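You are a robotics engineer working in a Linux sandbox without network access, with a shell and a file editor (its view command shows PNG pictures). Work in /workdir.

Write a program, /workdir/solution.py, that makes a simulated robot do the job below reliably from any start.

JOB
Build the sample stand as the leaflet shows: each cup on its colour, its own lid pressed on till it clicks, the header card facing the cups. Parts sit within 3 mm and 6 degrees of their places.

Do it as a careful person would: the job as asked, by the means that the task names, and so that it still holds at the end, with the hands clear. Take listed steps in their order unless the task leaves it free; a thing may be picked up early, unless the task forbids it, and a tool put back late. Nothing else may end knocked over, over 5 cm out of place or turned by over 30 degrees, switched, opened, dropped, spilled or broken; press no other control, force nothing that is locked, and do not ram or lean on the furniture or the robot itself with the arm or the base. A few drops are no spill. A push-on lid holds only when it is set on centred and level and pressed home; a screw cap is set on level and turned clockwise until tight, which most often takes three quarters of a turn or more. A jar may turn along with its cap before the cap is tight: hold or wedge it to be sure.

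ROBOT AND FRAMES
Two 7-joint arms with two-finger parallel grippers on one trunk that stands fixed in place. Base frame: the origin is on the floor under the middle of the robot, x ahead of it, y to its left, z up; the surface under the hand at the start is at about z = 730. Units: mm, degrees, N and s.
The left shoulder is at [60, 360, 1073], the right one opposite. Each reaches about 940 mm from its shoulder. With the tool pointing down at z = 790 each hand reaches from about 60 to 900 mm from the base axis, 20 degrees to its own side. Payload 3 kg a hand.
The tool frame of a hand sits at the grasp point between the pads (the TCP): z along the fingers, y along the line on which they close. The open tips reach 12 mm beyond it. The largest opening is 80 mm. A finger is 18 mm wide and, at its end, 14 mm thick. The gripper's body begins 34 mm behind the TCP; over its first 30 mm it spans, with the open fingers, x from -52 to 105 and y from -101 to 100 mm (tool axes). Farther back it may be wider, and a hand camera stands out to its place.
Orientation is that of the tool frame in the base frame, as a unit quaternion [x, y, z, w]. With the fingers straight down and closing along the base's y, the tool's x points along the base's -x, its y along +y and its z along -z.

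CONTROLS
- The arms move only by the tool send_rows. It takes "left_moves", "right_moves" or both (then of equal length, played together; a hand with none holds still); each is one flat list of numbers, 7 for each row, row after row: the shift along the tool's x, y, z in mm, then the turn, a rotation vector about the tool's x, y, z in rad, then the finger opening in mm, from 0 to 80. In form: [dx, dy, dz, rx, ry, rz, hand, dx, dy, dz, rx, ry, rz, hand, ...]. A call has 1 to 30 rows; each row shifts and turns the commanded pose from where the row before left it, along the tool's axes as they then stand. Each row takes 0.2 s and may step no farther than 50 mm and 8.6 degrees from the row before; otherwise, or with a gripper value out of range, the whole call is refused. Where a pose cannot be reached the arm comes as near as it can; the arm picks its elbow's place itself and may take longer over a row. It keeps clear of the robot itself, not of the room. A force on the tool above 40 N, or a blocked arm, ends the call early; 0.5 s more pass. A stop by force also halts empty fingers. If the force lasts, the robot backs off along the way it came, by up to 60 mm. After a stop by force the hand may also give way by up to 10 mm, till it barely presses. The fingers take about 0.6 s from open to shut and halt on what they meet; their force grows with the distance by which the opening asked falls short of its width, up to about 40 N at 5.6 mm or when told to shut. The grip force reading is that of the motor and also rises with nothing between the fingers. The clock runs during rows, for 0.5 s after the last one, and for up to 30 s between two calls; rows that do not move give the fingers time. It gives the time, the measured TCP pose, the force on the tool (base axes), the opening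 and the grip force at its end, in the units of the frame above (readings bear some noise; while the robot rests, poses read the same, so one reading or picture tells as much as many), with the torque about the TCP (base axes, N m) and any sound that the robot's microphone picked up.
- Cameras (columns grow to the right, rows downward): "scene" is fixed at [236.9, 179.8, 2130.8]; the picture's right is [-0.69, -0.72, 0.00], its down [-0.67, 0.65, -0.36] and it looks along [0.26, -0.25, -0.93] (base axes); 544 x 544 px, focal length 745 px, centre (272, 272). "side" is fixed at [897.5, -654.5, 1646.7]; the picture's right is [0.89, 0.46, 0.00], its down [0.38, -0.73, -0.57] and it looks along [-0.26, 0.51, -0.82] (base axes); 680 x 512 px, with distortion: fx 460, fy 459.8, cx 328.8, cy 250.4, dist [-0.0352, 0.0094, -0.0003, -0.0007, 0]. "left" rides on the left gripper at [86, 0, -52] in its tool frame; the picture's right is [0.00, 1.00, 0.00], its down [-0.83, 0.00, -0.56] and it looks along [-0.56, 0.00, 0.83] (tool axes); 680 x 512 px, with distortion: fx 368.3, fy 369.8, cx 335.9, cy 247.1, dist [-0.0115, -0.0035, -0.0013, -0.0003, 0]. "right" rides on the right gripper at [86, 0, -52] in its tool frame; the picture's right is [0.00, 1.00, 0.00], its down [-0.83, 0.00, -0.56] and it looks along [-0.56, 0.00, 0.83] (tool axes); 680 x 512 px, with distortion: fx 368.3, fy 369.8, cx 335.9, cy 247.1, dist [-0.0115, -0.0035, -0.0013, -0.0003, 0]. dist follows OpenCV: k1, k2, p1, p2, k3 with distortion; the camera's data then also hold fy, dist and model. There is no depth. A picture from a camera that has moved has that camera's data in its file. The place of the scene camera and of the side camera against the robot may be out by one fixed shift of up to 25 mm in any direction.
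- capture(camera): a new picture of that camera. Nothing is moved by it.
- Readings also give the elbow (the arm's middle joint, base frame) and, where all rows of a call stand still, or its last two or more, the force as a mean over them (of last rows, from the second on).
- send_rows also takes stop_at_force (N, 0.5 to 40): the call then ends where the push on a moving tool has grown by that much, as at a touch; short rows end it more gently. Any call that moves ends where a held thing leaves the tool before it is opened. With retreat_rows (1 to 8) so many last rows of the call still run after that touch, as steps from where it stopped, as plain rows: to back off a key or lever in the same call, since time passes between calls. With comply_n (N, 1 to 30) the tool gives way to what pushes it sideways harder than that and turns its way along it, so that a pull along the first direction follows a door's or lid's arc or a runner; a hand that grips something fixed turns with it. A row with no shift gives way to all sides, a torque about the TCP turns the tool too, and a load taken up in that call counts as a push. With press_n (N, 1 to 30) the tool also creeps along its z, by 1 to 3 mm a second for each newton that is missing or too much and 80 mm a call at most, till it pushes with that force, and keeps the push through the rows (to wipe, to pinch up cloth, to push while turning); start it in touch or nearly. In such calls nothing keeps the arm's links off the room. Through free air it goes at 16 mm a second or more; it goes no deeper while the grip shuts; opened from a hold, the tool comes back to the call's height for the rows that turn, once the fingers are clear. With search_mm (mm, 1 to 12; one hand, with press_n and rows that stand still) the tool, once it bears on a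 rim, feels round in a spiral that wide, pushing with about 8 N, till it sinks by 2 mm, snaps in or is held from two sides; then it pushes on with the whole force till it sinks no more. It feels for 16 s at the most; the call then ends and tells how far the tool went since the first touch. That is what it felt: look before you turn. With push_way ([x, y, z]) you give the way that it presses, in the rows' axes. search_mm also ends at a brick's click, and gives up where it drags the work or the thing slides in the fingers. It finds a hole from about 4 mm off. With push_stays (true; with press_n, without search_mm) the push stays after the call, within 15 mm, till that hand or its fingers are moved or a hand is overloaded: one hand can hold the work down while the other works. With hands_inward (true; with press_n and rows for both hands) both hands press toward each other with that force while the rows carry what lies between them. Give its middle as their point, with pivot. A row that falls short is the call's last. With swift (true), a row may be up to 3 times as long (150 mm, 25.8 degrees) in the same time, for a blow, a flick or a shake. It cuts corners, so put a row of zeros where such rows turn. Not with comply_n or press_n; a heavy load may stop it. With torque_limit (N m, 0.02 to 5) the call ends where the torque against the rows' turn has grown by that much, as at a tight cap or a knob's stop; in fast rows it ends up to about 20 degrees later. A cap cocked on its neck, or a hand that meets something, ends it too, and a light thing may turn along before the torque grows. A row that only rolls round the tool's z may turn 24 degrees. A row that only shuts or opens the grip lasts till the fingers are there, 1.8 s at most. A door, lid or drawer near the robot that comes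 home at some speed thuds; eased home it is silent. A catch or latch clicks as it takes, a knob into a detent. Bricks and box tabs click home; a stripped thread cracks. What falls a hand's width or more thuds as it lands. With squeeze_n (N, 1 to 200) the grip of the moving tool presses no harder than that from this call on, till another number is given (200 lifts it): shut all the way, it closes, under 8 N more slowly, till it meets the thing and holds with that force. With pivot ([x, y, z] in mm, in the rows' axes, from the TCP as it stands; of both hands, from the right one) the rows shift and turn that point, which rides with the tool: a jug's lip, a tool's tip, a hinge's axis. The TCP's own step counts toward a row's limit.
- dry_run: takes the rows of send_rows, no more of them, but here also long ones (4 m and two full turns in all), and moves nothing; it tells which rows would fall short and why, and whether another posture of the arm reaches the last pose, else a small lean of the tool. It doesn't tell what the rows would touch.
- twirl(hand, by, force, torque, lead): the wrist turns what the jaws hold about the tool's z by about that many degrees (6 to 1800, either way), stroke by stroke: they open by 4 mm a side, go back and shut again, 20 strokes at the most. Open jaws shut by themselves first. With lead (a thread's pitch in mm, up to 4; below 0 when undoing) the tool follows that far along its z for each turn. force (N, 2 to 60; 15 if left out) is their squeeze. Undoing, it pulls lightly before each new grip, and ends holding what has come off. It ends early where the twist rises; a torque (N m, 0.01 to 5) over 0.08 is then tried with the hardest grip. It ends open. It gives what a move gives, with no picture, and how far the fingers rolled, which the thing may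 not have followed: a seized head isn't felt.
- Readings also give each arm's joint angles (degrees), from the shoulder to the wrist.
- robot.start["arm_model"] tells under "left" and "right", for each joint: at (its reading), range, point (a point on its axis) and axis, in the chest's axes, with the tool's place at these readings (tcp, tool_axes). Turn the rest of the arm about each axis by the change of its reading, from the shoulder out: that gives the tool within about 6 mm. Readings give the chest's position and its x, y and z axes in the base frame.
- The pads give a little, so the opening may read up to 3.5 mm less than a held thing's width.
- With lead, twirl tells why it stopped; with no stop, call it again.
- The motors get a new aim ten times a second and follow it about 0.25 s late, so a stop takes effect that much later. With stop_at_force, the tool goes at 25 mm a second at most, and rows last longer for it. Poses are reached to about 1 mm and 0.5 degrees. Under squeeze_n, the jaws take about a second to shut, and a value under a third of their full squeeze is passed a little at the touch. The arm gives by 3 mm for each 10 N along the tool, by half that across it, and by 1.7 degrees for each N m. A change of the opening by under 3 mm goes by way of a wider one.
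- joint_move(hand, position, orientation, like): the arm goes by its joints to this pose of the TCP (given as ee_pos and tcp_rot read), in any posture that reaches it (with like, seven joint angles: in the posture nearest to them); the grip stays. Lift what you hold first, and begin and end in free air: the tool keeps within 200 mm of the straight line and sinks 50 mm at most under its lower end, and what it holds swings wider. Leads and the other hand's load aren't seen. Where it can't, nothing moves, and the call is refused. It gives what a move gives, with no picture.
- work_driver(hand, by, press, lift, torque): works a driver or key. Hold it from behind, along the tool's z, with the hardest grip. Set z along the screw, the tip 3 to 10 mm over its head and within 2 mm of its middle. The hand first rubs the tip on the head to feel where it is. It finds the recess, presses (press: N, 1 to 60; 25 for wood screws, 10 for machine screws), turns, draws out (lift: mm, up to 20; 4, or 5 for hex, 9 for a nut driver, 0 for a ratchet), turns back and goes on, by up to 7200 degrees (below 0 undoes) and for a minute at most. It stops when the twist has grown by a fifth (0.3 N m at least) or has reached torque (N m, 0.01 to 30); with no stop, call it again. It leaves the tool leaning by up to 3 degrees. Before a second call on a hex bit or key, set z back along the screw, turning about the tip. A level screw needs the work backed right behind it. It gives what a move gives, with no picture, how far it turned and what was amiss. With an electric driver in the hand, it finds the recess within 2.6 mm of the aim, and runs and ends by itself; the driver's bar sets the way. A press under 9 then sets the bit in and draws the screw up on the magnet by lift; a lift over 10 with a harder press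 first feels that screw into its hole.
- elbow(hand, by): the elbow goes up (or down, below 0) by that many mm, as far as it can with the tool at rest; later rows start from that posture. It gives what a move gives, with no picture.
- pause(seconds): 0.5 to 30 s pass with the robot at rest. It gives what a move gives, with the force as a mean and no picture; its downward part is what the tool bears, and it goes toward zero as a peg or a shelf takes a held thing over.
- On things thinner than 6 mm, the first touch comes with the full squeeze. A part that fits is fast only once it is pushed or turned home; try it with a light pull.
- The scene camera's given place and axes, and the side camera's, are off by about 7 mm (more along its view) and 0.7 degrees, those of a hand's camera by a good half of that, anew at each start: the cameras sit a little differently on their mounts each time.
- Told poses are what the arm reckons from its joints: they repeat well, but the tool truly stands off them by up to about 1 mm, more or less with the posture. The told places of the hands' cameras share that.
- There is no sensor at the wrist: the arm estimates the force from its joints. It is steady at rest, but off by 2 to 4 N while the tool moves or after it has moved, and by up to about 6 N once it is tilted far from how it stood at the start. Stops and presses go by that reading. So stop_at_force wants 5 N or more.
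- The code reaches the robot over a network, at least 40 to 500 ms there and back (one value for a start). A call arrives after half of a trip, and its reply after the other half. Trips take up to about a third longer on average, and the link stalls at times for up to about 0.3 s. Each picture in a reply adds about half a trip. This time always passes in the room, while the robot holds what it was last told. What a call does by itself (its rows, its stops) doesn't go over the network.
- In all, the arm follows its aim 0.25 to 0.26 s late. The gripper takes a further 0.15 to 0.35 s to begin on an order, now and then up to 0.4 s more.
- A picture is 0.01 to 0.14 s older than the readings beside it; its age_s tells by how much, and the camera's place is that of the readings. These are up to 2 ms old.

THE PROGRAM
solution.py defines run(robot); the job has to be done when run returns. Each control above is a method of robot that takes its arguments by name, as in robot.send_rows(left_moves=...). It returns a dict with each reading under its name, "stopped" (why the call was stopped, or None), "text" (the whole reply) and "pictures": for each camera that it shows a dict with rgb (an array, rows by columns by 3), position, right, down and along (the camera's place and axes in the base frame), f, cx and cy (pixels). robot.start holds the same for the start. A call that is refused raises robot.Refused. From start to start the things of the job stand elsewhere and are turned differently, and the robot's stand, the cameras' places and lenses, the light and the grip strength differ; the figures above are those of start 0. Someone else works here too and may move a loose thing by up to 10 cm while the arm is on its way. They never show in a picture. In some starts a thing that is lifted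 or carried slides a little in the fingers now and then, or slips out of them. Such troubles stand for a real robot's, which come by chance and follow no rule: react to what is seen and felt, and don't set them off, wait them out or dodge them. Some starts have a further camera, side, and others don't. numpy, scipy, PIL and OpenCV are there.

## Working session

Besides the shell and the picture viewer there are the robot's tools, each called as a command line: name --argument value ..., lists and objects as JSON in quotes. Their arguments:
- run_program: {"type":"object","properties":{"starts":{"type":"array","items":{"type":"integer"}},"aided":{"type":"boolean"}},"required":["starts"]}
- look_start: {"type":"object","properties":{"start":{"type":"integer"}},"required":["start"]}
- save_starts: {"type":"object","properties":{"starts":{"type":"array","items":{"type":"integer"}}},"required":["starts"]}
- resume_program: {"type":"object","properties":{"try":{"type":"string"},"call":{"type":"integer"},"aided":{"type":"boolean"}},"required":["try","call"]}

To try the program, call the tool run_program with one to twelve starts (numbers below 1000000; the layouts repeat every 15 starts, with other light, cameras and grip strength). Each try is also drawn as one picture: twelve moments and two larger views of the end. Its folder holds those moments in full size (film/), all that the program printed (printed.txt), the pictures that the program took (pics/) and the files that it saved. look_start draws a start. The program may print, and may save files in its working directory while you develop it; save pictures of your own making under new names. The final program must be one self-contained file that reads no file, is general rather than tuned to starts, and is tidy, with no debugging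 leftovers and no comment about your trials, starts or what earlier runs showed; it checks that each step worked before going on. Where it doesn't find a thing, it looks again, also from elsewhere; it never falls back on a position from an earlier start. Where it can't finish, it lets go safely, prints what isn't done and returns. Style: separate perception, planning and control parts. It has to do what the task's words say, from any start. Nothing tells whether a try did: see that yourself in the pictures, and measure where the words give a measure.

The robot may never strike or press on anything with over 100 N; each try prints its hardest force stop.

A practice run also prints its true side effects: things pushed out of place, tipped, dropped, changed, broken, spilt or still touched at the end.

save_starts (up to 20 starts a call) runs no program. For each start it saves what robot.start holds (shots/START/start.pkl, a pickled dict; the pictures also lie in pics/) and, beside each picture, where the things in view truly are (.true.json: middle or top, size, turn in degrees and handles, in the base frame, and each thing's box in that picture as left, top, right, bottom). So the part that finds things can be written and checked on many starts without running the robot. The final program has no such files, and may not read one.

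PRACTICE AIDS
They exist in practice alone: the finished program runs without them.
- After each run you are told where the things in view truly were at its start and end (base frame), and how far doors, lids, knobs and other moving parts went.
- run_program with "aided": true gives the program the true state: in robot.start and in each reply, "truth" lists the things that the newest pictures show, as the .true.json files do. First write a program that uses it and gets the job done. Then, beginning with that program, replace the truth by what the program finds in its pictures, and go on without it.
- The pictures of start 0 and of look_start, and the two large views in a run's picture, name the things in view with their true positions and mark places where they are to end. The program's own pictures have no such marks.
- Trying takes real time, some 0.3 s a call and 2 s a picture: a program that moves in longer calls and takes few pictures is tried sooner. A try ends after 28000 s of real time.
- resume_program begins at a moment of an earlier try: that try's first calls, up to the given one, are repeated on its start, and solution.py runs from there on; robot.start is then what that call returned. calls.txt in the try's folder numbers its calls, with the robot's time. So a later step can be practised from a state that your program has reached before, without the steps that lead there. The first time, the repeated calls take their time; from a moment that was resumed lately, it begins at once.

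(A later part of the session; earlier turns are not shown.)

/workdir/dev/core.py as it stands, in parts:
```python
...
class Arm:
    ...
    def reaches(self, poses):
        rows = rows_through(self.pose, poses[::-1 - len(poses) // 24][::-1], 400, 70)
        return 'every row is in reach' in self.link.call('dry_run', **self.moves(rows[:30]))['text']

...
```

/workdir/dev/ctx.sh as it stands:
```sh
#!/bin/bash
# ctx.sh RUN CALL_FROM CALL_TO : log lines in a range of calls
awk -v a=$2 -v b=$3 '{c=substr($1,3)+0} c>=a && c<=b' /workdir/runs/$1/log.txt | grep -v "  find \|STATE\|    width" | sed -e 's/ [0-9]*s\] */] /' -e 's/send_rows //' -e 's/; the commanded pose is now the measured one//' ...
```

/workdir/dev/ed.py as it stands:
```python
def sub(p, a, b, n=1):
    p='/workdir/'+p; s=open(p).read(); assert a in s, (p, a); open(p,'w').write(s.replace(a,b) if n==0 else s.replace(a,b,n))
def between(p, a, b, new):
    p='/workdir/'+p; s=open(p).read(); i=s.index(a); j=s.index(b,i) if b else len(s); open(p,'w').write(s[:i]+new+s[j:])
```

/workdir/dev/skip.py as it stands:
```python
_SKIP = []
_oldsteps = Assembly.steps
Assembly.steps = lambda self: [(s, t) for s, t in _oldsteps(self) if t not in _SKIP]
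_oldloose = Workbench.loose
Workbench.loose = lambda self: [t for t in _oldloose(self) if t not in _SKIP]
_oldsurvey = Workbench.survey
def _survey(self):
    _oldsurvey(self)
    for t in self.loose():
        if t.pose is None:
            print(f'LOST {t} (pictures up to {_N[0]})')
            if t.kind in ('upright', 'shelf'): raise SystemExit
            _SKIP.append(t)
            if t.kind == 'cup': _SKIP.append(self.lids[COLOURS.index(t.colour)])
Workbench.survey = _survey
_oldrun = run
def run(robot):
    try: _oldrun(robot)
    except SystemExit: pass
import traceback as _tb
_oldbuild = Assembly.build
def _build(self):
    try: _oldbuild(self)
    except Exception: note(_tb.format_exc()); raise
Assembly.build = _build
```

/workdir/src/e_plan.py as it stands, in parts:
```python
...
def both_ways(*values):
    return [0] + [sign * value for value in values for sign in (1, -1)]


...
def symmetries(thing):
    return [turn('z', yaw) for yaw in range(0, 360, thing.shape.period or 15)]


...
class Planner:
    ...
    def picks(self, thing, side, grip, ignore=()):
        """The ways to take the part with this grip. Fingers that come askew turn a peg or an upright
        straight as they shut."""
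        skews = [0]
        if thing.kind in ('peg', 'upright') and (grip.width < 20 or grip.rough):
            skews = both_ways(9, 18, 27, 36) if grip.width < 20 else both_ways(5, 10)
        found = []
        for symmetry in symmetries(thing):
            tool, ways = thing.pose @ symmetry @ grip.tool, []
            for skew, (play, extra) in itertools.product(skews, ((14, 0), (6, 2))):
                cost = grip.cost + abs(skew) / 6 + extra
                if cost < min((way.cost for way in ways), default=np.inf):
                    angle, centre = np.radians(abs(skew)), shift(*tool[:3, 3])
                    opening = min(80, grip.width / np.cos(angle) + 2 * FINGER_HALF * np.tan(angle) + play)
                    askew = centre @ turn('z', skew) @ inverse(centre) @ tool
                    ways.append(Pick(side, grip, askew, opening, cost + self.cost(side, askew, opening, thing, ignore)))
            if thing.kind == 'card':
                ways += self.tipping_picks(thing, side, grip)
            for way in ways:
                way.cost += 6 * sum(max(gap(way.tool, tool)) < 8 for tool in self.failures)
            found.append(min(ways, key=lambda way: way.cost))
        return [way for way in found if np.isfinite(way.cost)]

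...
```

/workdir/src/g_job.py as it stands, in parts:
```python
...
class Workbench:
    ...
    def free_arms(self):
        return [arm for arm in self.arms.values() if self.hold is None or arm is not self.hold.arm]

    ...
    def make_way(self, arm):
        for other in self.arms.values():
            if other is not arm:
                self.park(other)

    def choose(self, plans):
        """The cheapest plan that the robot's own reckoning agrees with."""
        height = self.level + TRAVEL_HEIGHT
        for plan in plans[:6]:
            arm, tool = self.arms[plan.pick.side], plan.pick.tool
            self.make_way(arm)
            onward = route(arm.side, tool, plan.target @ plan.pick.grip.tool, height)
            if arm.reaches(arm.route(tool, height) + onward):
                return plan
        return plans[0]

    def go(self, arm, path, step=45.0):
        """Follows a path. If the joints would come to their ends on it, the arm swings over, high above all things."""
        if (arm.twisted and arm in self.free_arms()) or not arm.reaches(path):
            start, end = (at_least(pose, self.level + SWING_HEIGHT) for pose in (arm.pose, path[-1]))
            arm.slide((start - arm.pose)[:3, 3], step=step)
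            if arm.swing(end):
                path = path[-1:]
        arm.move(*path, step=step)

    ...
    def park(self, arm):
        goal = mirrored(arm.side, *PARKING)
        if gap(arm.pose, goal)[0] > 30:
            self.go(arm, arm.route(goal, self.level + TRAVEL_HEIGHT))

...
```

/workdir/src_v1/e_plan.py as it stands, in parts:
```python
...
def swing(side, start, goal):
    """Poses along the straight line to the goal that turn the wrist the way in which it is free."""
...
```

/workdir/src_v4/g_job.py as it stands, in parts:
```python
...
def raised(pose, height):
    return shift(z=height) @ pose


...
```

```bash
cd /workdir/dev; python3 - <<'EOF'
from ed import *
sub('src/g_job.py',"if (arm.twisted and arm in self.free_arms()) or not arm.reaches(path):","if not arm.reaches(path):")
sub('src/g_job.py','''        self.make_way(arm)
        end = raised(goal, above)
''','''        self.make_way(arm)
        if arm.twisted:
            self.park(arm)
            arm.swing(arm.pose)
        end = raised(goal, above)
''')
between('src/e_plan.py',"        skews = [0]\n","        found = []\n        for symmetry in symmetries(thing):","""        skews = [0]
        if thing.kind in ('peg', 'upright') and grip.width < 20:
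            skews = both_ways(9, 18, 27) if grip.run_up else both_ways(9, 18, 27, 36)
        elif thing.kind == 'peg':
            skews = both_ways(5, 10)
""")
EOF
./build.sh dev/log.py dev/skip.py; cp -r ../src ../src_v5
```

```text
(no output)
```

run_program --starts '[17,24,12,13,18,19,21,22,25,26,29,38]'

```text
start 17: the program ran to its end; ended at 1148 s after 591 calls; force stops 0; side effects: none; picture: runs/032_start17/film.png
truly, at the start (base frame, mm): sample stand base middle [589.0, 65.0, 741.0], turned -90.0 degrees; holed shelf middle [697.0, 74.0, 734.0], turned -93.0 degrees; wooden upright middle [469.0, 208.0, 758.0], turned 114.0 degrees; dark cross peg middle [419.0, 80.0, 734.0], turned -69.0 degrees; wooden upright middle [756.0, 309.0, 758.0], turned 41.0 degrees; dark cross peg middle [516.0, -223.0, 734.0], turned -82.0 degrees; header card middle [816.0, -211.0, 793.0], turned -101.0 degrees; yellow sample cup middle [370.0, 185.0, 751.0], turned -3.0 degrees; green sample cup middle [679.0, 475.0, 753.0], turned -168.0 degrees; red sample cup middle [477.0, 428.0, 755.0], turned -26.0 degrees; blue sample cup middle [659.0, 347.0, 758.0], turned -58.0 degrees; black sample cup middle [853.0, 412.0, 762.0], turned 28.0 degrees; yellow cup lid middle [757.0, -310.0, 737.0], turned -84.0 degrees; green cup lid middle [602.0, -290.0, 737.0], turned -21.0 degrees; red cup lid middle [671.0, -193.0, 737.0], turned 73.0 degrees; blue cup lid middle [363.0, -53.0, 737.0], turned 76.0 degrees
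truly, at the end (base frame, mm): sample stand base middle [589.0, 65.0, 741.0], turned -90.0 degrees; holed shelf middle [583.0, 66.0, 772.0], turned -90.0 degrees; wooden upright middle [582.0, 242.0, 768.0], turned -90.0 degrees; dark cross peg middle [581.0, 241.0, 781.0], turned 91.0 degrees; wooden upright middle [582.0, -110.0, 768.0], turned 90.0 degrees; dark cross peg middle [582.0, -111.0, 781.0], turned -90.0 degrees; header card middle [816.0, -211.0, 793.0], turned -101.0 degrees; yellow sample cup middle [583.0, 198.0, 773.0], turned 15.0 degrees; green sample cup middle [582.0, 140.0, 775.0], turned -167.0 degrees; red sample cup middle [583.0, 77.0, 777.0], turned -26.0 degrees; blue sample cup middle [582.0, 11.0, 780.0], turned -58.0 degrees; black sample cup middle [935.0, 382.0, 762.0], turned 31.0 degrees; yellow cup lid middle [757.0, -310.0, 737.0], turned -84.0 degrees; green cup lid middle [602.0, -290.0, 737.0], turned -21.0 degrees; red cup lid middle [671.0, -193.0, 737.0], turned 73.0 degrees; blue cup lid middle [363.0, -53.0, 737.0], turned 76.0 degrees
[c290] Trouble: the black cup is not in the fingers as it was taken.
[c353] Trouble: no hand can take the black cup to its place.
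[c413] Trouble: no hand can take the black cup to its place.
[c470] Trouble: no hand can take the black cup to its place.
[c530] Trouble: no hand can take the black cup to its place.
[c587] Trouble: no hand can take the black cup to its place.
[c591] Not in place: black cup, yellow lid, green lid, red lid, blue lid, black lid, card.

start 24: the program ran to its end; ended at 2428 s after 1429 calls; force stops 0; side effects: none; picture: runs/032_start24/film.png
truly, at the start (base frame, mm): sample stand base middle [613.0, 61.0, 741.0], turned -92.0 degrees; holed shelf middle [712.0, 65.0, 734.0], turned -90.0 degrees; wooden upright middle [780.0, 113.0, 758.0], turned -146.0 degrees; dark cross peg middle [726.0, -176.0, 734.0], turned -179.0 degrees; wooden upright middle [507.0, 161.0, 758.0], turned 85.0 degrees; dark cross peg middle [501.0, -48.0, 734.0], turned -118.0 degrees; header card middle [842.0, -241.0, 793.0], turned -88.0 degrees; yellow sample cup middle [803.0, 435.0, 751.0], turned -156.0 degrees; green sample cup middle [500.0, 275.0, 753.0], turned 36.0 degrees; red sample cup middle [787.0, 329.0, 755.0], turned -24.0 degrees; blue sample cup middle [599.0, 397.0, 758.0], turned -74.0 degrees; black sample cup middle [695.0, 333.0, 762.0], turned 125.0 degrees; yellow cup lid middle [474.0, -139.0, 737.0], turned 72.0 degrees; green cup lid middle [489.0, -277.0, 737.0], turned -99.0 degrees; red cup lid middle [633.0, -204.0, 737.0], turned 83.0 degrees; blue cup lid middle [737.0, -266.0, 737.0], turned 53.0 degrees
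truly, at the end (base frame, mm): sample stand base middle [613.0, 61.0, 741.0], turned -92.0 degrees; holed shelf middle [606.0, 62.0, 772.0], turned -92.0 degrees; wooden upright middle [613.0, 237.0, 768.0], turned 88.0 degrees; dark cross peg middle [613.0, 237.0, 781.0], turned -93.0 degrees; wooden upright middle [599.0, -115.0, 768.0], turned 88.0 degrees; dark cross peg middle [599.0, -115.0, 781.0], turned -92.0 degrees; header card middle [839.0, -241.0, 793.0], turned -88.0 degrees; yellow sample cup middle [606.0, 192.0, 788.0], turned -161.0 degrees; green sample cup middle [609.0, 135.0, 775.0], turned -168.0 degrees; red sample cup middle [607.0, 73.0, 777.0], turned -78.0 degrees; blue sample cup middle [604.0, 6.0, 780.0], turned -121.0 degrees; black sample cup middle [601.0, -62.0, 784.0], turned 122.0 degrees; yellow cup lid middle [474.0, -139.0, 737.0], turned 72.0 degrees; green cup lid middle [609.0, 135.0, 802.0], turned -70.0 degrees; red cup lid middle [607.0, 73.0, 805.0], turned 4.0 degrees; blue cup lid middle [604.0, 6.0, 811.0], turned 109.0 degrees
[c157] Trouble: the fingers missed the peg.
[c275] Trouble: the yellow cup is not in the fingers as it was taken.
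[c379] LOST yellow cup (pictures up to 99)
[c396] Trouble: the green cup is not in the fingers as it was taken.
[c485] Trouble: the green cup is not in the fingers as it was taken.
[c599] Trouble: the red cup is not in the fingers as it was taken.
[c686] Trouble: the red cup is not in the fingers as it was taken.
[c928] Trouble: the base is not where it was.
[c1023] Trouble: the base is not where it was.
[c1119] Trouble: the base is not where it was.
[c1214] Trouble: the base is not where it was.
[c1310] Trouble: the base is not where it was.
[c1411] Trouble: the base is not where it was.
[c1429] Not in place: card.

start 12: the program ran to its end; ended at 1049 s after 645 calls; force stops 0; side effects: none; picture: runs/032_start12/film.png
truly, at the start (base frame, mm): sample stand base middle [493.0, -10.0, 741.0], turned 70.0 degrees; holed shelf middle [696.0, -43.0, 734.0], turned -92.0 degrees; wooden upright middle [794.0, 109.0, 758.0], turned 166.0 degrees; dark cross peg middle [784.0, 38.0, 734.0], turned -110.0 degrees; wooden upright middle [669.0, 244.0, 758.0], turned 21.0 degrees; dark cross peg middle [775.0, -195.0, 734.0], turned -27.0 degrees; header card middle [912.0, -245.0, 793.0], turned -69.0 degrees; yellow sample cup middle [369.0, 329.0, 751.0], turned -116.0 degrees; green sample cup middle [561.0, 257.0, 753.0], turned 56.0 degrees; red sample cup middle [815.0, 344.0, 755.0], turned -175.0 degrees; blue sample cup middle [558.0, 353.0, 758.0], turned -4.0 degrees; black sample cup middle [645.0, 404.0, 762.0], turned 171.0 degrees; yellow cup lid middle [456.0, -288.0, 737.0], turned -83.0 degrees; green cup lid middle [678.0, -384.0, 737.0], turned 131.0 degrees; red cup lid middle [683.0, -299.0, 737.0], turned 98.0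 degrees; blue cup lid middle [796.0, -313.0, 737.0], turned -114.0 degrees
truly, at the end (base frame, mm): sample stand base middle [493.0, -10.0, 741.0], turned 70.0 degrees; holed shelf middle [500.0, -12.0, 772.0], turned 70.0 degrees; wooden upright middle [561.0, 153.0, 768.0], turned 70.0 degrees; dark cross peg middle [561.0, 153.0, 781.0], turned -110.0 degrees; wooden upright middle [438.0, -177.0, 768.0], turned 70.0 degrees; dark cross peg middle [438.0, -177.0, 781.0], turned 70.0 degrees; header card middle [461.0, 1.0, 797.0], turned 70.0 degrees; yellow sample cup middle [454.0, -136.0, 773.0], turned -171.0 degrees; green sample cup middle [475.0, -82.0, 775.0], turned 6.0 degrees; red sample cup middle [497.0, -23.0, 777.0], turned 165.0 degrees; blue sample cup middle [519.0, 40.0, 780.0], turned -68.0 degrees; black sample cup middle [544.0, 105.0, 784.0], turned 121.0 degrees; yellow cup lid middle [454.0, -136.0, 797.0], turned -89.0 degrees; green cup lid middle [475.0, -82.0, 802.0], turned 127.0 degrees; red cup lid middle [497.0, -23.0, 805.0], turned 108.0 degrees; blue cup lid middle [519.0, 40.0, 811.0], turned -94.0 degrees
[c163] Trouble: the peg is not where it was.
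[c498] Trouble: the blue lid is not in the fingers as it was taken.
[c645] The stand is built.

start 13: the program ran to its end; ended at 672 s after 467 calls; force stops 0; side effects: none; picture: runs/032_start13/film.png
truly, at the start (base frame, mm): sample stand base middle [598.0, -102.0, 741.0], turned -85.0 degrees; holed shelf middle [712.0, -85.0, 734.0], turned -90.0 degrees; wooden upright middle [633.0, 283.0, 758.0], turned -149.0 degrees; dark cross peg middle [752.0, -319.0, 734.0], turned -46.0 degrees; wooden upright middle [799.0, -39.0, 758.0], turned -47.0 degrees; dark cross peg middle [789.0, -254.0, 734.0], turned 127.0 degrees; header card middle [877.0, -358.0, 793.0], turned -87.0 degrees; yellow sample cup middle [561.0, 238.0, 751.0], turned -127.0 degrees; green sample cup middle [451.0, -64.0, 753.0], turned 86.0 degrees; red sample cup middle [719.0, 290.0, 755.0], turned -108.0 degrees; blue sample cup middle [437.0, 162.0, 758.0], turned 128.0 degrees; black sample cup middle [695.0, 180.0, 762.0], turned 161.0 degrees; yellow cup lid middle [368.0, -167.0, 737.0], turned 56.0 degrees; green cup lid middle [739.0, -402.0, 737.0], turned 13.0 degrees; red cup lid middle [646.0, -390.0, 737.0], turned 62.0 degrees; blue cup lid middle [399.0, -288.0, 737.0], turned 150.0 degrees
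truly, at the end (base frame, mm): sample stand base middle [598.0, -102.0, 741.0], turned -85.0 degrees; holed shelf middle [591.0, -103.0, 772.0], turned -85.0 degrees; wooden upright middle [576.0, 72.0, 768.0], turned -85.0 degrees; dark cross peg middle [607.0, -278.0, 781.0], turned -86.0 degrees; wooden upright middle [606.0, -278.0, 768.0], turned -85.0 degrees; dark cross peg middle [576.0, 71.0, 781.0], turned -85.0 degrees; header card middle [632.0, -100.0, 797.0], turned -85.0 degrees; yellow sample cup middle [580.0, 29.0, 773.0], turned -154.0 degrees; green sample cup middle [584.0, -29.0, 775.0], turned 80.0 degrees; red sample cup middle [590.0, -93.0, 777.0], turned -150.0 degrees; blue sample cup middle [596.0, -159.0, 780.0], turned 116.0 degrees; black sample cup middle [602.0, -227.0, 784.0], turned 122.0 degrees; yellow cup lid middle [580.0, 29.0, 797.0], turned 47.0 degrees; green cup lid middle [584.0, -29.0, 802.0], turned 50.0 degrees; red cup lid middle [590.0, -93.0, 805.0], turned 9.0 degrees; blue cup lid middle [596.0, -159.0, 811.0], turned 34.0 degrees
[c467] The stand is built.

start 18: the program ran to its end; ended at 926 s after 612 calls; force stops 1, the hardest at 40 N; side effects: none; picture: runs/032_start18/film.png
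truly, at the start (base frame, mm): sample stand base middle [452.0, -13.0, 741.0], turned 38.0 degrees; holed shelf middle [712.0, -85.0, 734.0], turned -90.0 degrees; wooden upright middle [572.0, 215.0, 758.0], turned 72.0 degrees; dark cross peg middle [650.0, -223.0, 734.0], turned -164.0 degrees; wooden upright middle [778.0, 227.0, 758.0], turned -130.0 degrees; dark cross peg middle [695.0, -331.0, 734.0], turned 6.0 degrees; header card middle [879.0, -357.0, 793.0], turned -120.0 degrees; yellow sample cup middle [866.0, 247.0, 751.0], turned 37.0 degrees; green sample cup middle [695.0, 166.0, 753.0], turned -137.0 degrees; red sample cup middle [788.0, 79.0, 755.0], turned -168.0 degrees; blue sample cup middle [661.0, 270.0, 758.0], turned 51.0 degrees; black sample cup middle [480.0, 229.0, 762.0], turned 129.0 degrees; yellow cup lid middle [454.0, -283.0, 737.0], turned 89.0 degrees; green cup lid middle [665.0, -462.0, 737.0], turned 79.0 degrees; red cup lid middle [512.0, -460.0, 737.0], turned 46.0 degrees; blue cup lid middle [767.0, -334.0, 737.0], turned -66.0 degrees
truly, at the end (base frame, mm): sample stand base middle [452.0, -13.0, 741.0], turned 38.0 degrees; holed shelf middle [457.0, -18.0, 772.0], turned 38.0 degrees; wooden upright middle [318.0, -127.0, 768.0], turned -142.0 degrees; dark cross peg middle [318.0, -126.0, 781.0], turned -142.0 degrees; wooden upright middle [594.0, 91.0, 768.0], turned -142.0 degrees; dark cross peg middle [594.0, 92.0, 781.0], turned 39.0 degrees; header card middle [431.0, 14.0, 797.0], turned 38.0 degrees; yellow sample cup middle [354.0, -100.0, 773.0], turned -66.0 degrees; green sample cup middle [400.0, -63.0, 775.0], turned -113.0 degrees; red sample cup middle [449.0, -25.0, 777.0], turned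 63.0 degrees; blue sample cup middle [501.0, 16.0, 780.0], turned 57.0 degrees; black sample cup middle [555.0, 60.0, 784.0], turned -100.0 degrees; yellow cup lid middle [354.0, -100.0, 797.0], turned 131.0 degrees; green cup lid middle [400.0, -63.0, 802.0], turned 130.0 degrees; red cup lid middle [449.0, -25.0, 805.0], turned 44.0 degrees; blue cup lid middle [501.0, 16.0, 811.0], turned 33.0 degrees
[c268] Trouble: the blue cup is not where it was.
[c418] Trouble: the green lid is not in the fingers as it was taken.
[c612] The stand is built.

start 19: the program ran to its end; ended at 902 s after 602 calls; force stops 0; side effects: none; picture: runs/032_start19/film.png
truly, at the start (base frame, mm): sample stand base middle [554.0, -31.0, 741.0], turned -77.0 degrees; holed shelf middle [694.0, -24.0, 734.0], turned -89.0 degrees; wooden upright middle [775.0, 190.0, 758.0], turned 165.0 degrees; dark cross peg middle [924.0, -240.0, 734.0], turned -70.0 degrees; wooden upright middle [769.0, 56.0, 758.0], turned -55.0 degrees; dark cross peg middle [915.0, -295.0, 734.0], turned 114.0 degrees; header card middle [834.0, -326.0, 793.0], turned -99.0 degrees; yellow sample cup middle [659.0, 331.0, 751.0], turned -125.0 degrees; green sample cup middle [507.0, 230.0, 753.0], turned 137.0 degrees; red sample cup middle [773.0, 330.0, 755.0], turned -23.0 degrees; blue sample cup middle [657.0, 254.0, 758.0], turned -7.0 degrees; black sample cup middle [376.0, 185.0, 762.0], turned -126.0 degrees; yellow cup lid middle [519.0, -290.0, 737.0], turned -89.0 degrees; green cup lid middle [585.0, -410.0, 737.0], turned -19.0 degrees; red cup lid middle [618.0, -302.0, 737.0], turned 36.0 degrees; blue cup lid middle [790.0, -86.0, 737.0], turned -1.0 degrees
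truly, at the end (base frame, mm): sample stand base middle [554.0, -31.0, 741.0], turned -77.0 degrees; holed shelf middle [548.0, -32.0, 772.0], turned -77.0 degrees; wooden upright middle [509.0, 140.0, 768.0], turned 103.0 degrees; dark cross peg middle [586.0, -205.0, 781.0], turned 102.0 degrees; wooden upright middle [586.0, -204.0, 768.0], turned 103.0 degrees; dark cross peg middle [508.0, 139.0, 781.0], turned -77.0 degrees; header card middle [587.0, -24.0, 797.0], turned -77.0 degrees; yellow sample cup middle [519.0, 97.0, 773.0], turned -143.0 degrees; green sample cup middle [531.0, 41.0, 775.0], turned 165.0 degrees; red sample cup middle [546.0, -21.0, 777.0], turned -68.0 degrees; blue sample cup middle [560.0, -85.0, 780.0], turned -83.0 degrees; black sample cup middle [576.0, -153.0, 784.0], turned -144.0 degrees; yellow cup lid middle [519.0, 97.0, 797.0], turned -1.0 degrees; green cup lid middle [531.0, 41.0, 802.0], turned 129.0 degrees; red cup lid middle [546.0, -21.0, 805.0], turned -5.0 degrees; blue cup lid middle [560.0, -85.0, 811.0], turned -60.0 degrees
[c602] The stand is built.

start 21: the program ran to its end; ended at 872 s after 602 calls; force stops 0; side effects: none; picture: runs/032_start21/film.png
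truly, at the start (base frame, mm): sample stand base middle [586.0, -40.0, 741.0], turned -91.0 degrees; holed shelf middle [712.0, -35.0, 734.0], turned -90.0 degrees; wooden upright middle [703.0, 219.0, 758.0], turned -178.0 degrees; dark cross peg middle [928.0, -304.0, 734.0], turned -31.0 degrees; wooden upright middle [776.0, 47.0, 758.0], turned 177.0 degrees; dark cross peg middle [681.0, -385.0, 734.0], turned 124.0 degrees; header card middle [829.0, -329.0, 793.0], turned -81.0 degrees; yellow sample cup middle [796.0, 199.0, 751.0], turned 168.0 degrees; green sample cup middle [643.0, 223.0, 753.0], turned 88.0 degrees; red sample cup middle [664.0, 333.0, 755.0], turned -150.0 degrees; blue sample cup middle [424.0, 168.0, 758.0], turned 15.0 degrees; black sample cup middle [549.0, 277.0, 762.0], turned 77.0 degrees; yellow cup lid middle [455.0, 0.0, 737.0], turned -48.0 degrees; green cup lid middle [633.0, -306.0, 737.0], turned -91.0 degrees; red cup lid middle [789.0, -39.0, 737.0], turned -168.0 degrees; blue cup lid middle [533.0, -310.0, 737.0], turned -109.0 degrees
truly, at the end (base frame, mm): sample stand base middle [586.0, -40.0, 741.0], turned -91.0 degrees; holed shelf middle [579.0, -39.0, 772.0], turned -91.0 degrees; wooden upright middle [581.0, 136.0, 768.0], turned 89.0 degrees; dark cross peg middle [581.0, 136.0, 781.0], turned -91.0 degrees; wooden upright middle [577.0, -216.0, 768.0], turned 89.0 degrees; dark cross peg middle [577.0, -215.0, 781.0], turned -91.0 degrees; header card middle [619.0, -39.0, 797.0], turned -90.0 degrees; yellow sample cup middle [581.0, 92.0, 773.0], turned 123.0 degrees; green sample cup middle [580.0, 35.0, 775.0], turned 73.0 degrees; red sample cup middle [579.0, -28.0, 777.0], turned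 148.0 degrees; blue sample cup middle [579.0, -95.0, 780.0], turned -28.0 degrees; black sample cup middle [578.0, -164.0, 784.0], turned 60.0 degrees; yellow cup lid middle [581.0, 92.0, 797.0], turned -93.0 degrees; green cup lid middle [580.0, 35.0, 802.0], turned -108.0 degrees; red cup lid middle [579.0, -28.0, 805.0], turned -110.0 degrees; blue cup lid middle [579.0, -95.0, 811.0], turned -94.0 degrees
[c349] Trouble: the black cup is not in the fingers as it was taken.
[c602] The stand is built.

start 22: the program ran to its end; ended at 1018 s after 631 calls; force stops 0; side effects: none; picture: runs/032_start22/film.png
truly, at the start (base frame, mm): sample stand base middle [493.0, 10.0, 741.0], turned 94.0 degrees; holed shelf middle [712.0, 65.0, 734.0], turned -90.0 degrees; wooden upright middle [785.0, 123.0, 758.0], turned -97.0 degrees; dark cross peg middle [912.0, -151.0, 734.0], turned 39.0 degrees; wooden upright middle [681.0, 302.0, 758.0], turned 116.0 degrees; dark cross peg middle [659.0, -83.0, 734.0], turned -2.0 degrees; header card middle [833.0, -168.0, 793.0], turned -80.0 degrees; yellow sample cup middle [789.0, 297.0, 751.0], turned -36.0 degrees; green sample cup middle [474.0, 335.0, 753.0], turned 88.0 degrees; red sample cup middle [777.0, 394.0, 755.0], turned 33.0 degrees; blue sample cup middle [394.0, 431.0, 758.0], turned -97.0 degrees; black sample cup middle [628.0, 380.0, 762.0], turned 109.0 degrees; yellow cup lid middle [432.0, -366.0, 737.0], turned -44.0 degrees; green cup lid middle [372.0, -133.0, 737.0], turned 19.0 degrees; red cup lid middle [720.0, -194.0, 737.0], turned -85.0 degrees; blue cup lid middle [607.0, 139.0, 737.0], turned -66.0 degrees
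truly, at the end (base frame, mm): sample stand base middle [493.0, 10.0, 741.0], turned 94.0 degrees; holed shelf middle [501.0, 11.0, 772.0], turned 94.0 degrees; wooden upright middle [512.0, -165.0, 768.0], turned -86.0 degrees; dark cross peg middle [488.0, 185.0, 781.0], turned 94.0 degrees; wooden upright middle [488.0, 186.0, 768.0], turned -86.0 degrees; dark cross peg middle [512.0, -165.0, 781.0], turned 94.0 degrees; header card middle [459.0, 7.0, 797.0], turned 94.0 degrees; yellow sample cup middle [510.0, -121.0, 773.0], turned -78.0 degrees; green sample cup middle [506.0, -64.0, 775.0], turned 109.0 degrees; red sample cup middle [502.0, -1.0, 777.0], turned 38.0 degrees; blue sample cup middle [498.0, 66.0, 780.0], turned -154.0 degrees; black sample cup middle [492.0, 135.0, 784.0], turned 83.0 degrees; yellow cup lid middle [510.0, -121.0, 797.0], turned -11.0 degrees; green cup lid middle [506.0, -64.0, 802.0], turned 38.0 degrees; red cup lid middle [502.0, -1.0, 805.0], turned -66.0 degrees; blue cup lid middle [498.0, 66.0, 811.0], turned -32.0 degrees
[c497] Trouble: the black lid is not in the fingers as it was taken.
[c631] The stand is built.

start 25: the program ran to its end; ended at 1270 s after 721 calls; force stops 1, the hardest at 40 N; side effects: none; picture: runs/032_start25/film.png
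truly, at the start (base frame, mm): sample stand base middle [503.0, 31.0, 741.0], turned 99.0 degrees; holed shelf middle [661.0, 22.0, 734.0], turned -90.0 degrees; wooden upright middle [671.0, 348.0, 758.0], turned -161.0 degrees; dark cross peg middle [765.0, 143.0, 734.0], turned -83.0 degrees; wooden upright middle [770.0, -107.0, 758.0], turned 2.0 degrees; dark cross peg middle [571.0, -206.0, 734.0], turned -105.0 degrees; header card middle [868.0, -230.0, 793.0], turned -88.0 degrees; yellow sample cup middle [708.0, 429.0, 751.0], turned 56.0 degrees; green sample cup middle [593.0, 421.0, 753.0], turned -105.0 degrees; red sample cup middle [763.0, 296.0, 755.0], turned -167.0 degrees; blue sample cup middle [845.0, 445.0, 758.0], turned -100.0 degrees; black sample cup middle [596.0, 306.0, 762.0], turned -6.0 degrees; yellow cup lid middle [399.0, -222.0, 737.0], turned -90.0 degrees; green cup lid middle [586.0, -305.0, 737.0], turned 70.0 degrees; red cup lid middle [757.0, -280.0, 737.0], turned 106.0 degrees; blue cup lid middle [770.0, -197.0, 737.0], turned 89.0 degrees
truly, at the end (base frame, mm): sample stand base middle [503.0, 31.0, 741.0], turned 99.0 degrees; holed shelf middle [510.0, 33.0, 772.0], turned 99.0 degrees; wooden upright middle [482.0, 206.0, 768.0], turned 99.0 degrees; dark cross peg middle [481.0, 206.0, 781.0], turned -80.0 degrees; wooden upright middle [538.0, -141.0, 768.0], turned 99.0 degrees; dark cross peg middle [539.0, -141.0, 781.0], turned -81.0 degrees; header card middle [854.0, -235.0, 809.0], turned -87.0 degrees; yellow sample cup middle [531.0, -98.0, 773.0], turned 18.0 degrees; green sample cup middle [522.0, -40.0, 775.0], turned -93.0 degrees; red sample cup middle [512.0, 22.0, 777.0], turned 141.0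 degrees; blue sample cup middle [501.0, 88.0, 780.0], turned 165.0 degrees; black sample cup middle [490.0, 156.0, 784.0], turned -55.0 degrees; yellow cup lid middle [531.0, -98.0, 797.0], turned -83.0 degrees; green cup lid middle [522.0, -40.0, 802.0], turned -144.0 degrees; red cup lid middle [512.0, 22.0, 805.0], turned -169.0 degrees; blue cup lid middle [501.0, 88.0, 811.0], turned -155.0 degrees
[c161] Trouble: the fingers missed the peg.
[c305] Trouble: the green cup is not in the fingers as it was taken.
[c598] Trouble: the base is not where it was.
[c715] LOST card (pictures up to 169)
[c719] The stand is built.

start 26: the program ran to its end; ended at 1491 s after 961 calls; force stops 0; side effects: ss cup green broken; picture: runs/032_start26/film.png
truly, at the start (base frame, mm): sample stand base middle [462.0, 64.0, 741.0], turned 48.0 degrees; holed shelf middle [704.0, -11.0, 734.0], turned -96.0 degrees; wooden upright middle [723.0, 282.0, 758.0], turned -8.0 degrees; dark cross peg middle [771.0, 244.0, 734.0], turned 15.0 degrees; wooden upright middle [789.0, 115.0, 758.0], turned -178.0 degrees; dark cross peg middle [887.0, -270.0, 734.0], turned 133.0 degrees; header card middle [820.0, -321.0, 793.0], turned -90.0 degrees; yellow sample cup middle [505.0, 291.0, 751.0], turned 22.0 degrees; green sample cup middle [403.0, 308.0, 753.0], turned 68.0 degrees; red sample cup middle [811.0, 331.0, 755.0], turned 83.0 degrees; blue sample cup middle [701.0, 380.0, 758.0], turned -89.0 degrees; black sample cup middle [594.0, 300.0, 762.0], turned 47.0 degrees; yellow cup lid middle [655.0, -307.0, 737.0], turned 100.0 degrees; green cup lid middle [568.0, -241.0, 737.0], turned 37.0 degrees; red cup lid middle [685.0, -377.0, 737.0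], turned 85.0 degrees; blue cup lid middle [385.0, -270.0, 737.0], turned 149.0 degrees
truly, at the end (base frame, mm): sample stand base middle [462.0, 64.0, 741.0], turned 48.0 degrees; holed shelf middle [467.0, 59.0, 772.0], turned 48.0 degrees; wooden upright middle [350.0, -72.0, 768.0], turned 48.0 degrees; dark cross peg middle [349.0, -71.0, 781.0], turned 48.0 degrees; wooden upright middle [585.0, 190.0, 768.0], turned -132.0 degrees; dark cross peg middle [585.0, 190.0, 781.0], turned -131.0 degrees; header card middle [436.0, 87.0, 797.0], turned 48.0 degrees; yellow sample cup middle [379.0, -39.0, 773.0], turned -95.0 degrees; green sample cup middle [418.0, 4.0, 775.0], turned -22.0 degrees; red sample cup middle [459.0, 51.0, 777.0], turned -3.0 degrees; blue sample cup middle [504.0, 100.0, 780.0], turned -71.0 degrees; black sample cup middle [551.0, 152.0, 784.0], turned 81.0 degrees; yellow cup lid middle [379.0, -39.0, 797.0], turned 134.0 degrees; green cup lid middle [418.0, 4.0, 802.0], turned -156.0 degrees; red cup lid middle [459.0, 51.0, 805.0], turned -167.0 degrees; blue cup lid middle [504.0, 100.0, 811.0], turned -179.0 degrees
[c117] Trouble: the shelf is not in the fingers as it was taken.
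[c492] Trouble: the blue cup is not in the fingers as it was taken.
[c578] Trouble: the blue cup is not in the fingers as it was taken.
[c687] Trouble: the black cup is not in the fingers as it was taken.
[c961] The stand is built.

start 29: the program ran to its end; ended at 868 s after 572 calls; force stops 0; side effects: none; picture: runs/032_start29/film.png
truly, at the start (base frame, mm): sample stand base middle [607.0, -19.0, 741.0], turned -88.0 degrees; holed shelf middle [709.0, -30.0, 734.0], turned -89.0 degrees; wooden upright middle [812.0, -149.0, 758.0], turned -78.0 degrees; dark cross peg middle [665.0, 225.0, 734.0], turned 8.0 degrees; wooden upright middle [724.0, 228.0, 758.0], turned -21.0 degrees; dark cross peg middle [637.0, -323.0, 734.0], turned 65.0 degrees; header card middle [941.0, -252.0, 793.0], turned -120.0 degrees; yellow sample cup middle [577.0, 259.0, 751.0], turned 78.0 degrees; green sample cup middle [467.0, 293.0, 753.0], turned 177.0 degrees; red sample cup middle [689.0, 400.0, 755.0], turned 147.0 degrees; blue sample cup middle [512.0, 365.0, 758.0], turned 173.0 degrees; black sample cup middle [422.0, 186.0, 762.0], turned 26.0 degrees; yellow cup lid middle [406.0, -100.0, 737.0], turned 159.0 degrees; green cup lid middle [776.0, -289.0, 737.0], turned -14.0 degrees; red cup lid middle [466.0, 26.0, 737.0], turned 59.0 degrees; blue cup lid middle [843.0, -417.0, 737.0], turned 97.0 degrees
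truly, at the end (base frame, mm): sample stand base middle [606.0, -19.0, 741.0], turned -88.0 degrees; holed shelf middle [599.0, -20.0, 772.0], turned -88.0 degrees; wooden upright middle [605.0, -196.0, 768.0], turned -88.0 degrees; dark cross peg middle [592.0, 156.0, 781.0], turned -89.0 degrees; wooden upright middle [593.0, 156.0, 768.0], turned 92.0 degrees; dark cross peg middle [605.0, -195.0, 781.0], turned -88.0 degrees; header card middle [639.0, -19.0, 797.0], turned -88.0 degrees; yellow sample cup middle [595.0, 112.0, 773.0], turned 47.0 degrees; green sample cup middle [597.0, 54.0, 775.0], turned -165.0 degrees; red sample cup middle [599.0, -9.0, 777.0], turned 58.0 degrees; blue sample cup middle [602.0, -75.0, 780.0], turned -170.0 degrees; black sample cup middle [604.0, -144.0, 784.0], turned 74.0 degrees; yellow cup lid middle [595.0, 112.0, 797.0], turned -169.0 degrees; green cup lid middle [597.0, 54.0, 802.0], turned 19.0 degrees; red cup lid middle [599.0, -9.0, 805.0], turned 31.0 degrees; blue cup lid middle [602.0, -75.0, 811.0], turned 116.0 degrees
[c174] Trouble: the stand is not where it was.
[c572] The stand is built.

start 38: the program ran to its end; ended at 1119 s after 680 calls; force stops 0; side effects: none; picture: runs/032_start38/film.png
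truly, at the start (base frame, mm): sample stand base middle [589.0, 15.0, 741.0], turned -90.0 degrees; holed shelf middle [703.0, -22.0, 734.0], turned -90.0 degrees; wooden upright middle [781.0, 161.0, 758.0], turned -78.0 degrees; dark cross peg middle [782.0, 91.0, 734.0], turned -96.0 degrees; wooden upright middle [658.0, 368.0, 758.0], turned 100.0 degrees; dark cross peg middle [778.0, -195.0, 734.0], turned 178.0 degrees; header card middle [881.0, -260.0, 793.0], turned -85.0 degrees; yellow sample cup middle [645.0, 269.0, 751.0], turned -175.0 degrees; green sample cup middle [431.0, -6.0, 753.0], turned 155.0 degrees; red sample cup middle [863.0, 346.0, 755.0], turned -24.0 degrees; blue sample cup middle [462.0, 263.0, 758.0], turned -75.0 degrees; black sample cup middle [545.0, 422.0, 762.0], turned -43.0 degrees; yellow cup lid middle [459.0, -281.0, 737.0], turned -125.0 degrees; green cup lid middle [747.0, -324.0, 737.0], turned 67.0 degrees; red cup lid middle [428.0, -196.0, 737.0], turned -117.0 degrees; blue cup lid middle [630.0, -346.0, 737.0], turned 89.0 degrees
truly, at the end (base frame, mm): sample stand base middle [589.0, 15.0, 741.0], turned -90.0 degrees; holed shelf middle [583.0, 16.0, 772.0], turned -90.0 degrees; wooden upright middle [582.0, 191.0, 768.0], turned -90.0 degrees; dark cross peg middle [582.0, 191.0, 781.0], turned 90.0 degrees; wooden upright middle [582.0, -161.0, 768.0], turned -90.0 degrees; dark cross peg middle [582.0, -161.0, 781.0], turned -90.0 degrees; header card middle [623.0, 16.0, 797.0], turned -90.0 degrees; yellow sample cup middle [583.0, 148.0, 773.0], turned -175.0 degrees; green sample cup middle [583.0, 90.0, 775.0], turned -175.0 degrees; red sample cup middle [583.0, 27.0, 777.0], turned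 -83.0 degrees; blue sample cup middle [583.0, -40.0, 780.0], turned -59.0 degrees; black sample cup middle [583.0, -109.0, 784.0], turned 104.0 degrees; yellow cup lid middle [583.0, 148.0, 797.0], turned -82.0 degrees; green cup lid middle [583.0, 90.0, 802.0], turned 142.0 degrees; red cup lid middle [583.0, 27.0, 805.0], turned -56.0 degrees; blue cup lid middle [583.0, -40.0, 811.0], turned 92.0 degrees
[c334] Trouble: the black cup is not in the fingers as it was taken.
[c584] Trouble: the card has not stayed in its place.
[c680] The stand is built.
```

```bash
cd /workdir; echo == 17; dev/ctx.sh 032_start17 268 300 150 | grep -v "still held False"; echo == 26; grep -B12 -A6 "crack" runs/032_start26/log.txt | sed -e 's/ [0-9]*s\] */] /' | cut -c1-160
```

```text
== 17
[c268 p63] hand blue cup agree 0.70/195 moved [-0.01 0.03 -0.01 0.02 0.02 0. ]
[c271 p64] hand blue cup agree 0.67/195 moved [-0.01 -0.04 -0.03 -0.06 0.02 0. ]
[c271 p64] follow stand agree 0.85/408 moved [-0.2 0.17 0.21 -0. 0. 0.03]
[c271 p64] see shelf agree 0.87/100 moved [ 0.1 0.06 -0. -0. 0. -0.01]
[c272 p64] settle [-0.23 -0.3 -0.22 -0.09 -0.02 -0.15]
[c273 p64] feel short -0.78 F [0.8 1.7 1.9]
[c274 p65] hand blue cup agree 0.66/158 moved [-0.14 -0.06 -2.19 -0.01 -2.06 0. ]
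[c274 p65] follow stand agree 0.77/382 moved [ 0.07 0.34 -0.13 -0.01 -0. -0.01]
[c274 p65] misfit blue cup 2.84 [ 1.68 -0.37 1.58 0.03 -2.02 0.2 ]
[c278 p66] follow stand agree 0.82/731 moved [-0.08 -0.31 0.04 -0. 0.01 0.01]
[c278 p66] see blue cup agree 0.79/162 moved [-0.89 0.01 -0.5 0.23 1.15 -0. ]
[c278 p66] misfit blue cup 1.59 [ 0.88 -0.05 1.01 0.26 -0.88 0.2 ]
[c278 p66] see blue cup agree 0.82/159 moved [ 0. -0.1 -0. 0. 0. -0. ]
[c279 p66] TAKE black cup left cost 1.6 at [853. 413. 790.] lean 8 roll 24 w 56.0 70 [9.7, 32.3, 25.4, 109.3, -19.6, 42.9, -43.6]
[c282 p67] see black cup agree 0.86/208 moved [ 0.34 0.28 -0.07 -0. 0. 0. ]
[c284 p67] settle [ 0.22 -0.15 0.88 -0.06 0.02 -0.11]
[c285 p67] feel short 1.0 F [1.3 0.2 2.2]
[c288 p67] shut 50.1 0.1
[c290 p68] hand black cup agree 0.03/203 moved [-0. 0.02 -0.31 -0.01 -0.03 0. ]
[c290 p68] Trouble: the black cup is not in the fingers as it was taken.
== 26
[c422 p100] follow stand agree 0.61/362 moved [-0.01  0.07 -0.23  0.01 -0.01  0.07]
[c422 p100] misfit yellow cup 0.92 [-0.16 -0.39  0.65 -0.09 -0.32 -0.1 ]
[c426 p101] follow stand agree 0.76/527 moved [ 0.06  0.48 -0.5   0.01 -0.01  0.07]
[c426 p101] see yellow cup agree 0.86/141 moved [ 0.   -0.06 -0.03 -0.04 -0.26 -0.  ]
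[c426 p101] misfit yellow cup 1.47 [-0.18 -0.12  1.14 -0.11 -0.59 -0.17]
[c426 p101] see yellow cup agree 0.84/140 moved [ 0.32  0.07  0.    0.   -0.   -0.  ]
[c426 p101] STATE 426
[c427 p101] TAKE green cup left cost 0.0 at [403. 308. 773.] lean 0 roll -22 w 45.4 59   [60.9, 15.9, -9.0, 135.2, 5.2, 29.1, -99.1]
[c430 p102] see green cup agree 0.86/196 moved [ 0.48 -0.23  0.16  0.    0.    0.  ]
[c433 p102] settle [-0.25  0.55 -0.   -0.23 -0.11 -0.04]
[c434 p102] feel short 0.0 F [0.2 0.6 1.8]
[c435 p102] send_rows {'squeeze_n': 1} stopped in row 1 (left hand): the held thing left the tool; the commanded pose is now the measured one
[c437 p102] pause {'seconds': 1.0} heard: crack
[c438 p102] shut 41.0 1.1
[c440 p103] hand green cup agree 0.75/187 moved [-0.    0.12  0.02  0.02 -0.05  0.  ]
[c440 p103] width 41.0
[c440 p103] lifted green cup 41.0 1.2
[c443 p104] hand green cup agree 0.81/187 moved [-0.01 -0.03  0.05 -0.06  0.29 -0.  ]
[c443 p104] width 41.0
```

```bash
cd /workdir; for s in 24 26 21 25 38; do echo "== $s"; grep -B7 "Trouble: the .* cup is not in the fingers" runs/032_start$s/log.txt | grep -v "    width\|follow\|see shelf" | sed -e 's/ [0-9]*s\] */] /' -e 's/send_rows //' -e 's/  */ /g' | cut -c1-140; done
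```

```text
== 24
[c267 p66] lifted yellow cup 40.4 1.0
[c271 p67] hand yellow cup agree 0.70/186 moved [-0. -0.01 0.07 0.05 -0.23 0. ]
[c273 p67] {} stopped in row 10 (left hand): the held thing left the tool; the commanded pose is now the measured one
[c273 p67] SLIP yellow cup at [612. 194. 792.] base frame [-133. -6. 62.] w 39.1
[c275 p68] hand yellow cup agree 0.12/184 moved [ 0. -0.05 -0.06 0.24 0.1 -0. ]
[c275 p68] Trouble: the yellow cup is not in the fingers as it was taken.
--
[c392 p101] hand green cup agree 0.55/192 moved [-0.01 0.03 -0.36 -0.21 -0.36 0. ]
[c392 p101] lifted green cup 44.6 0.8
[c394 p101] {} stopped in row 23 (left hand): the held thing left the tool; the commanded pose is now the measured one
[c394 p101] SLIP green cup at [557. 129. 796.] base frame [-66. -58. 67.] w 38.5
[c396 p102] hand green cup agree 0.09/190 moved [ 0. -0.12 -0.18 0.12 -0.05 0. ]
[c396 p102] Trouble: the green cup is not in the fingers as it was taken.
--
[c483 p126] settle [-0.09 -0.41 -0.39 -0.09 0.1 0.16]
[c484 p126] feel short -0.12 F [ 0.4 -1.2 0.5]
[c485 p127] hand green cup agree 0.39/137 moved [-0. -0.06 -0.09 0.32 -0. 0. ]
[c485 p127] Trouble: the green cup is not in the fingers as it was taken.
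--
[c595 p154] hand red cup agree 0.66/192 moved [-0.01 0.12 0.2 0.19 -0.02 0. ]
[c595 p154] lifted red cup 47.5 1.1
[c597 p154] {} stopped in row 12 (left hand): the held thing left the tool; the commanded pose is now the measured one
[c597 p154] SLIP red cup at [754. 192. 749.] base frame [-138. 136. 20.] w 45.2
[c599 p155] hand red cup agree 0.06/190 moved [-0. 0.11 -0.19 -0.06 -0.11 0. ]
[c599 p155] Trouble: the red cup is not in the fingers as it was taken.
--
[c684 p179] settle [ 0.2 -0.03 0.59 0.14 -0.19 -0.1 ]
[c685 p179] feel short 0.61 F [0.7 1.4 2.5]
[c686 p180] hand red cup agree 0.39/142 moved [-0. 0.02 0.11 0.39 -0.04 0. ]
[c686 p180] Trouble: the red cup is not in the fingers as it was taken.
== 26
[c486 p114] settle [ 0.19 0.1 -0.16 -0.15 0.06 0.06]
[c487 p114] feel short 0.56 F [0. 0.9 1.6]
[c490 p114] shut 47.9 2.1
[c491 p114] {} stopped in row 2 (left hand): the held thing left the tool; the commanded pose is now the measured one
[c491 p114] SLIP blue cup at [701. 380. 745.] base frame [395. 32. 14.] w 47.8
[c492 p115] hand blue cup agree 0.12/193 moved [-0. -0.24 -0.25 0.31 -0.1 -0. ]
[c492 p115] Trouble: the blue cup is not in the fingers as it was taken.
--
[c574 p138] hand blue cup agree 0.41/195 moved [ 0. -0.05 0.26 -0.07 -0.09 0. ]
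[c574 p138] lifted blue cup 50.8 2.5
[c576 p138] {} stopped in row 20 (left hand): the held thing left the tool; the commanded pose is now the measured one
[c576 p138] SLIP blue cup at [624. 80. 749.] base frame [ 120. -111. 19.] w 45.1
[c578 p139] hand blue cup agree 0.02/195 moved [ 0. 0.02 0.31 0.02 -0.02 0. ]
[c578 p139] Trouble: the blue cup is not in the fingers as it was taken.
--
[c683 p167] hand black cup agree 0.49/197 moved [ 0.59 -0.16 13.21 -0.01 0.12 -0. ]
[c683 p167] lifted black cup 53.6 0.0
[c685 p167] {} stopped in row 10 (left hand): the held thing left the tool; the commanded pose is now the measured one
[c685 p167] SLIP black cup at [484. 251. 750.] base frame [155. 108. 19.] w 52.0
[c687 p168] hand black cup agree 0.14/197 moved [-0. 0.05 -0.19 -0.14 -0.02 0. ]
[c687 p168] Trouble: the black cup is not in the fingers as it was taken.
== 21
[c347 p82] settle [-0.08 -0.43 0.67 -0.08 0.16 0.14]
[c348 p82] feel short 1.13 F [-0.2 -0.3 1.4]
[c349 p83] hand black cup agree 0.39/166 moved [ 0.01 0.16 -0.01 0.53 -0.14 0. ]
[c349 p83] Trouble: the black cup is not in the fingers as it was taken.
== 25
[c303 p74] settle [ 0.42 0.32 0.15 0. 0.02 -0.21]
[c304 p74] feel short 0.36 F [ 0. 0.7 -0.1]
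[c305 p75] hand green cup agree 0.39/139 moved [ 0. -0.13 0.3 0.28 -0.25 0. ]
[c305 p75] Trouble: the green cup is not in the fingers as it was taken.
== 38
[c332 p79] settle [-0.01 -0.24 -0.88 -0.02 0.01 0.18]
[c333 p79] feel short 0.28 F [-2.3 0.8 2. ]
[c334 p80] hand black cup agree 0.39/155 moved [ 0. 0.06 -0.4 -0.09 -0.36 -0. ]
[c334 p80] Trouble: the black cup is not in the fingers as it was taken.
```

```bash
cd /workdir; for f in runs/030*/log.txt runs/032*/log.txt; do awk -v f=$(echo $f | cut -d/ -f2) 'BEGIN{D["yellow"]=40.8;D["green"]=45.4;D["red"]=50;D["blue"]=52.8;D["black"]=56; printf "%s ", f} /TAKE/{c=""} /TAKE .* cup/{c=$5; printf "| %s ", substr(c,1,3)} /TAKE shelf/{s=1} s&&/ shut /{printf "(F%.0f) ", $NF; s=0} c&&/ shut /{printf "%.1f ", D[c]-$(NF-1)} c&&/    width/{printf "%.0f", D[c]-$NF} /SLIP/{printf " SLIP-%s ", $5} /crack/{printf "CRACK "} END{print ""}' $f; done; grep -n "^43[3-9]" runs/032_start26/calls.txt | cut -c1-200
```

```text
030_start12 (F21) | yel 2.6 3333| gre 4.8 5555| red 0.3 0001| blu 1.2 1111| bla 0.6 1111
030_start13 (F45) | yel 1.0 1111| gre 2.4 22222| red 3.3 3333| blu 0.8 1111| bla 3.6 4444
030_start15 (F22) | yel 1.3 1111| gre 0.9 111| red -0.2 -0-0-0-0| blu | blu 1.1 1111| bla 0.1 0000
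030_start16 (F23)  SLIP-peg | yel 3.2 3333| gre 4.2 444| red 1.0 1111| blu 4.8 5555| bla 3.7 4444 SLIP-green 
030_start17 (F23) | yel 2.1 222| gre 4.0 4444| red 3.8 4443| blu 0.2 0000
030_start18 (F20) | yel 1.6 2222| gre 1.6 2222| red 0.9 1111| blu 4.1 4444| bla 0.7 1 SLIP-black 5| bla | bla 1.6 2222
030_start19 (F38) 
030_start21 (F29) | yel 0.4 011| gre 3.0 3333| red 2.4 2222| blu 5.2 5| blu 1.7 2222| bla 4.2 4444
030_start22 (F35) | yel 3.0 3333333333| yel 1.1 111| gre 1.6 2222| red 1.7 2222| blu 1.6 1222| bla 0.6 111112
030_start24 (F33) 
030_start25 (F42) | yel 0.3 0000| gre 2.6 3333| red 2.0 2222| blu 1.6 2222| bla 1.8 22222
030_start5 (F32) | yel 2.2 2233| gre | gre 2.8 3332| red 2.5 222222| blu 1.3 1111| bla 3.5 4 SLIP-black 4| bla 0.6 1111 SLIP-green 
032_start12 (F22) | yel 3.8 4444| gre 0.3 0000| red 3.9 4444| blu 1.2 1111| bla 3.4 3333 SLIP-blue 
032_start13 (F45) | yel 2.8 3333| gre 1.0 115| red 1.9 2222| blu 3.3 3333| bla 1.5 2222
032_start17 (F23) | yel 2.1 222| gre 1.9 2222| red 0.1 0000| blu 1.0 1111| bla 5.9 6
032_start18 (F20) | yel 1.3 1112| gre 1.4 1111| red 1.4 1112| blu | blu 2.6 3333| bla 4.3 444 SLIP-green 
032_start19 (F38) | yel 1.9 2222| gre 1.6 2222| red 0.7 1113| blu 4.7 5555| bla 2.4 2222
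032_start21 (F29) | yel 0.4 000| gre 1.6 2222| red 1.9 2222| blu 2.5 2222| bla 4.5 4445
032_start22 (F35) | yel 1.8 1111| gre 4.4 4444| red 1.0 1111| blu 2.6 3333| bla 0.3 0004 SLIP-black 
032_start24 (F33) | yel 0.4 00 SLIP-yellow 7| gre 0.8 1 SLIP-green 7| gre 2.4 2222| gre 4.7 555| red 2.5 2 SLIP-red 5| red 2.5 222| blu 2.5 2222| bla 3.0 3333
032_start25 (F42) | yel 1.8 2222| gre 3.2 3333| red 1.0 1111| blu 1.6 2211| bla 1.5 222
032_start26 (F29)  SLIP-shelf (F29) | yel 1.4 1111| gre CRACK 4.4 4444| red 4.9 5555| blu 4.9  SLIP-blue 5| blu 2.0 2 SLIP-blue 5| blu 1.6 222| bla 2.6 2 SLIP-black 5| bla 1.9 222
032_start29 (F21) | yel 4.4 444| gre 1.3 1111| red 4.6 5554| blu 4.8 5555| bla 1.2 1111
032_start38 (F36) | yel 1.5 222| gre 0.9 111| red 1.4 1112| blu 2.1 2222| bla 3.8 43344| bla 2.0 222
433:433 662.0 s send_rows
434:434 664.2 s send_rows
435:435 667.3 s send_rows
436:436 668.9 s pause
437:437 670.5 s pause
438:438 672.0 s pause
439:439 673.0 s send_rows
```

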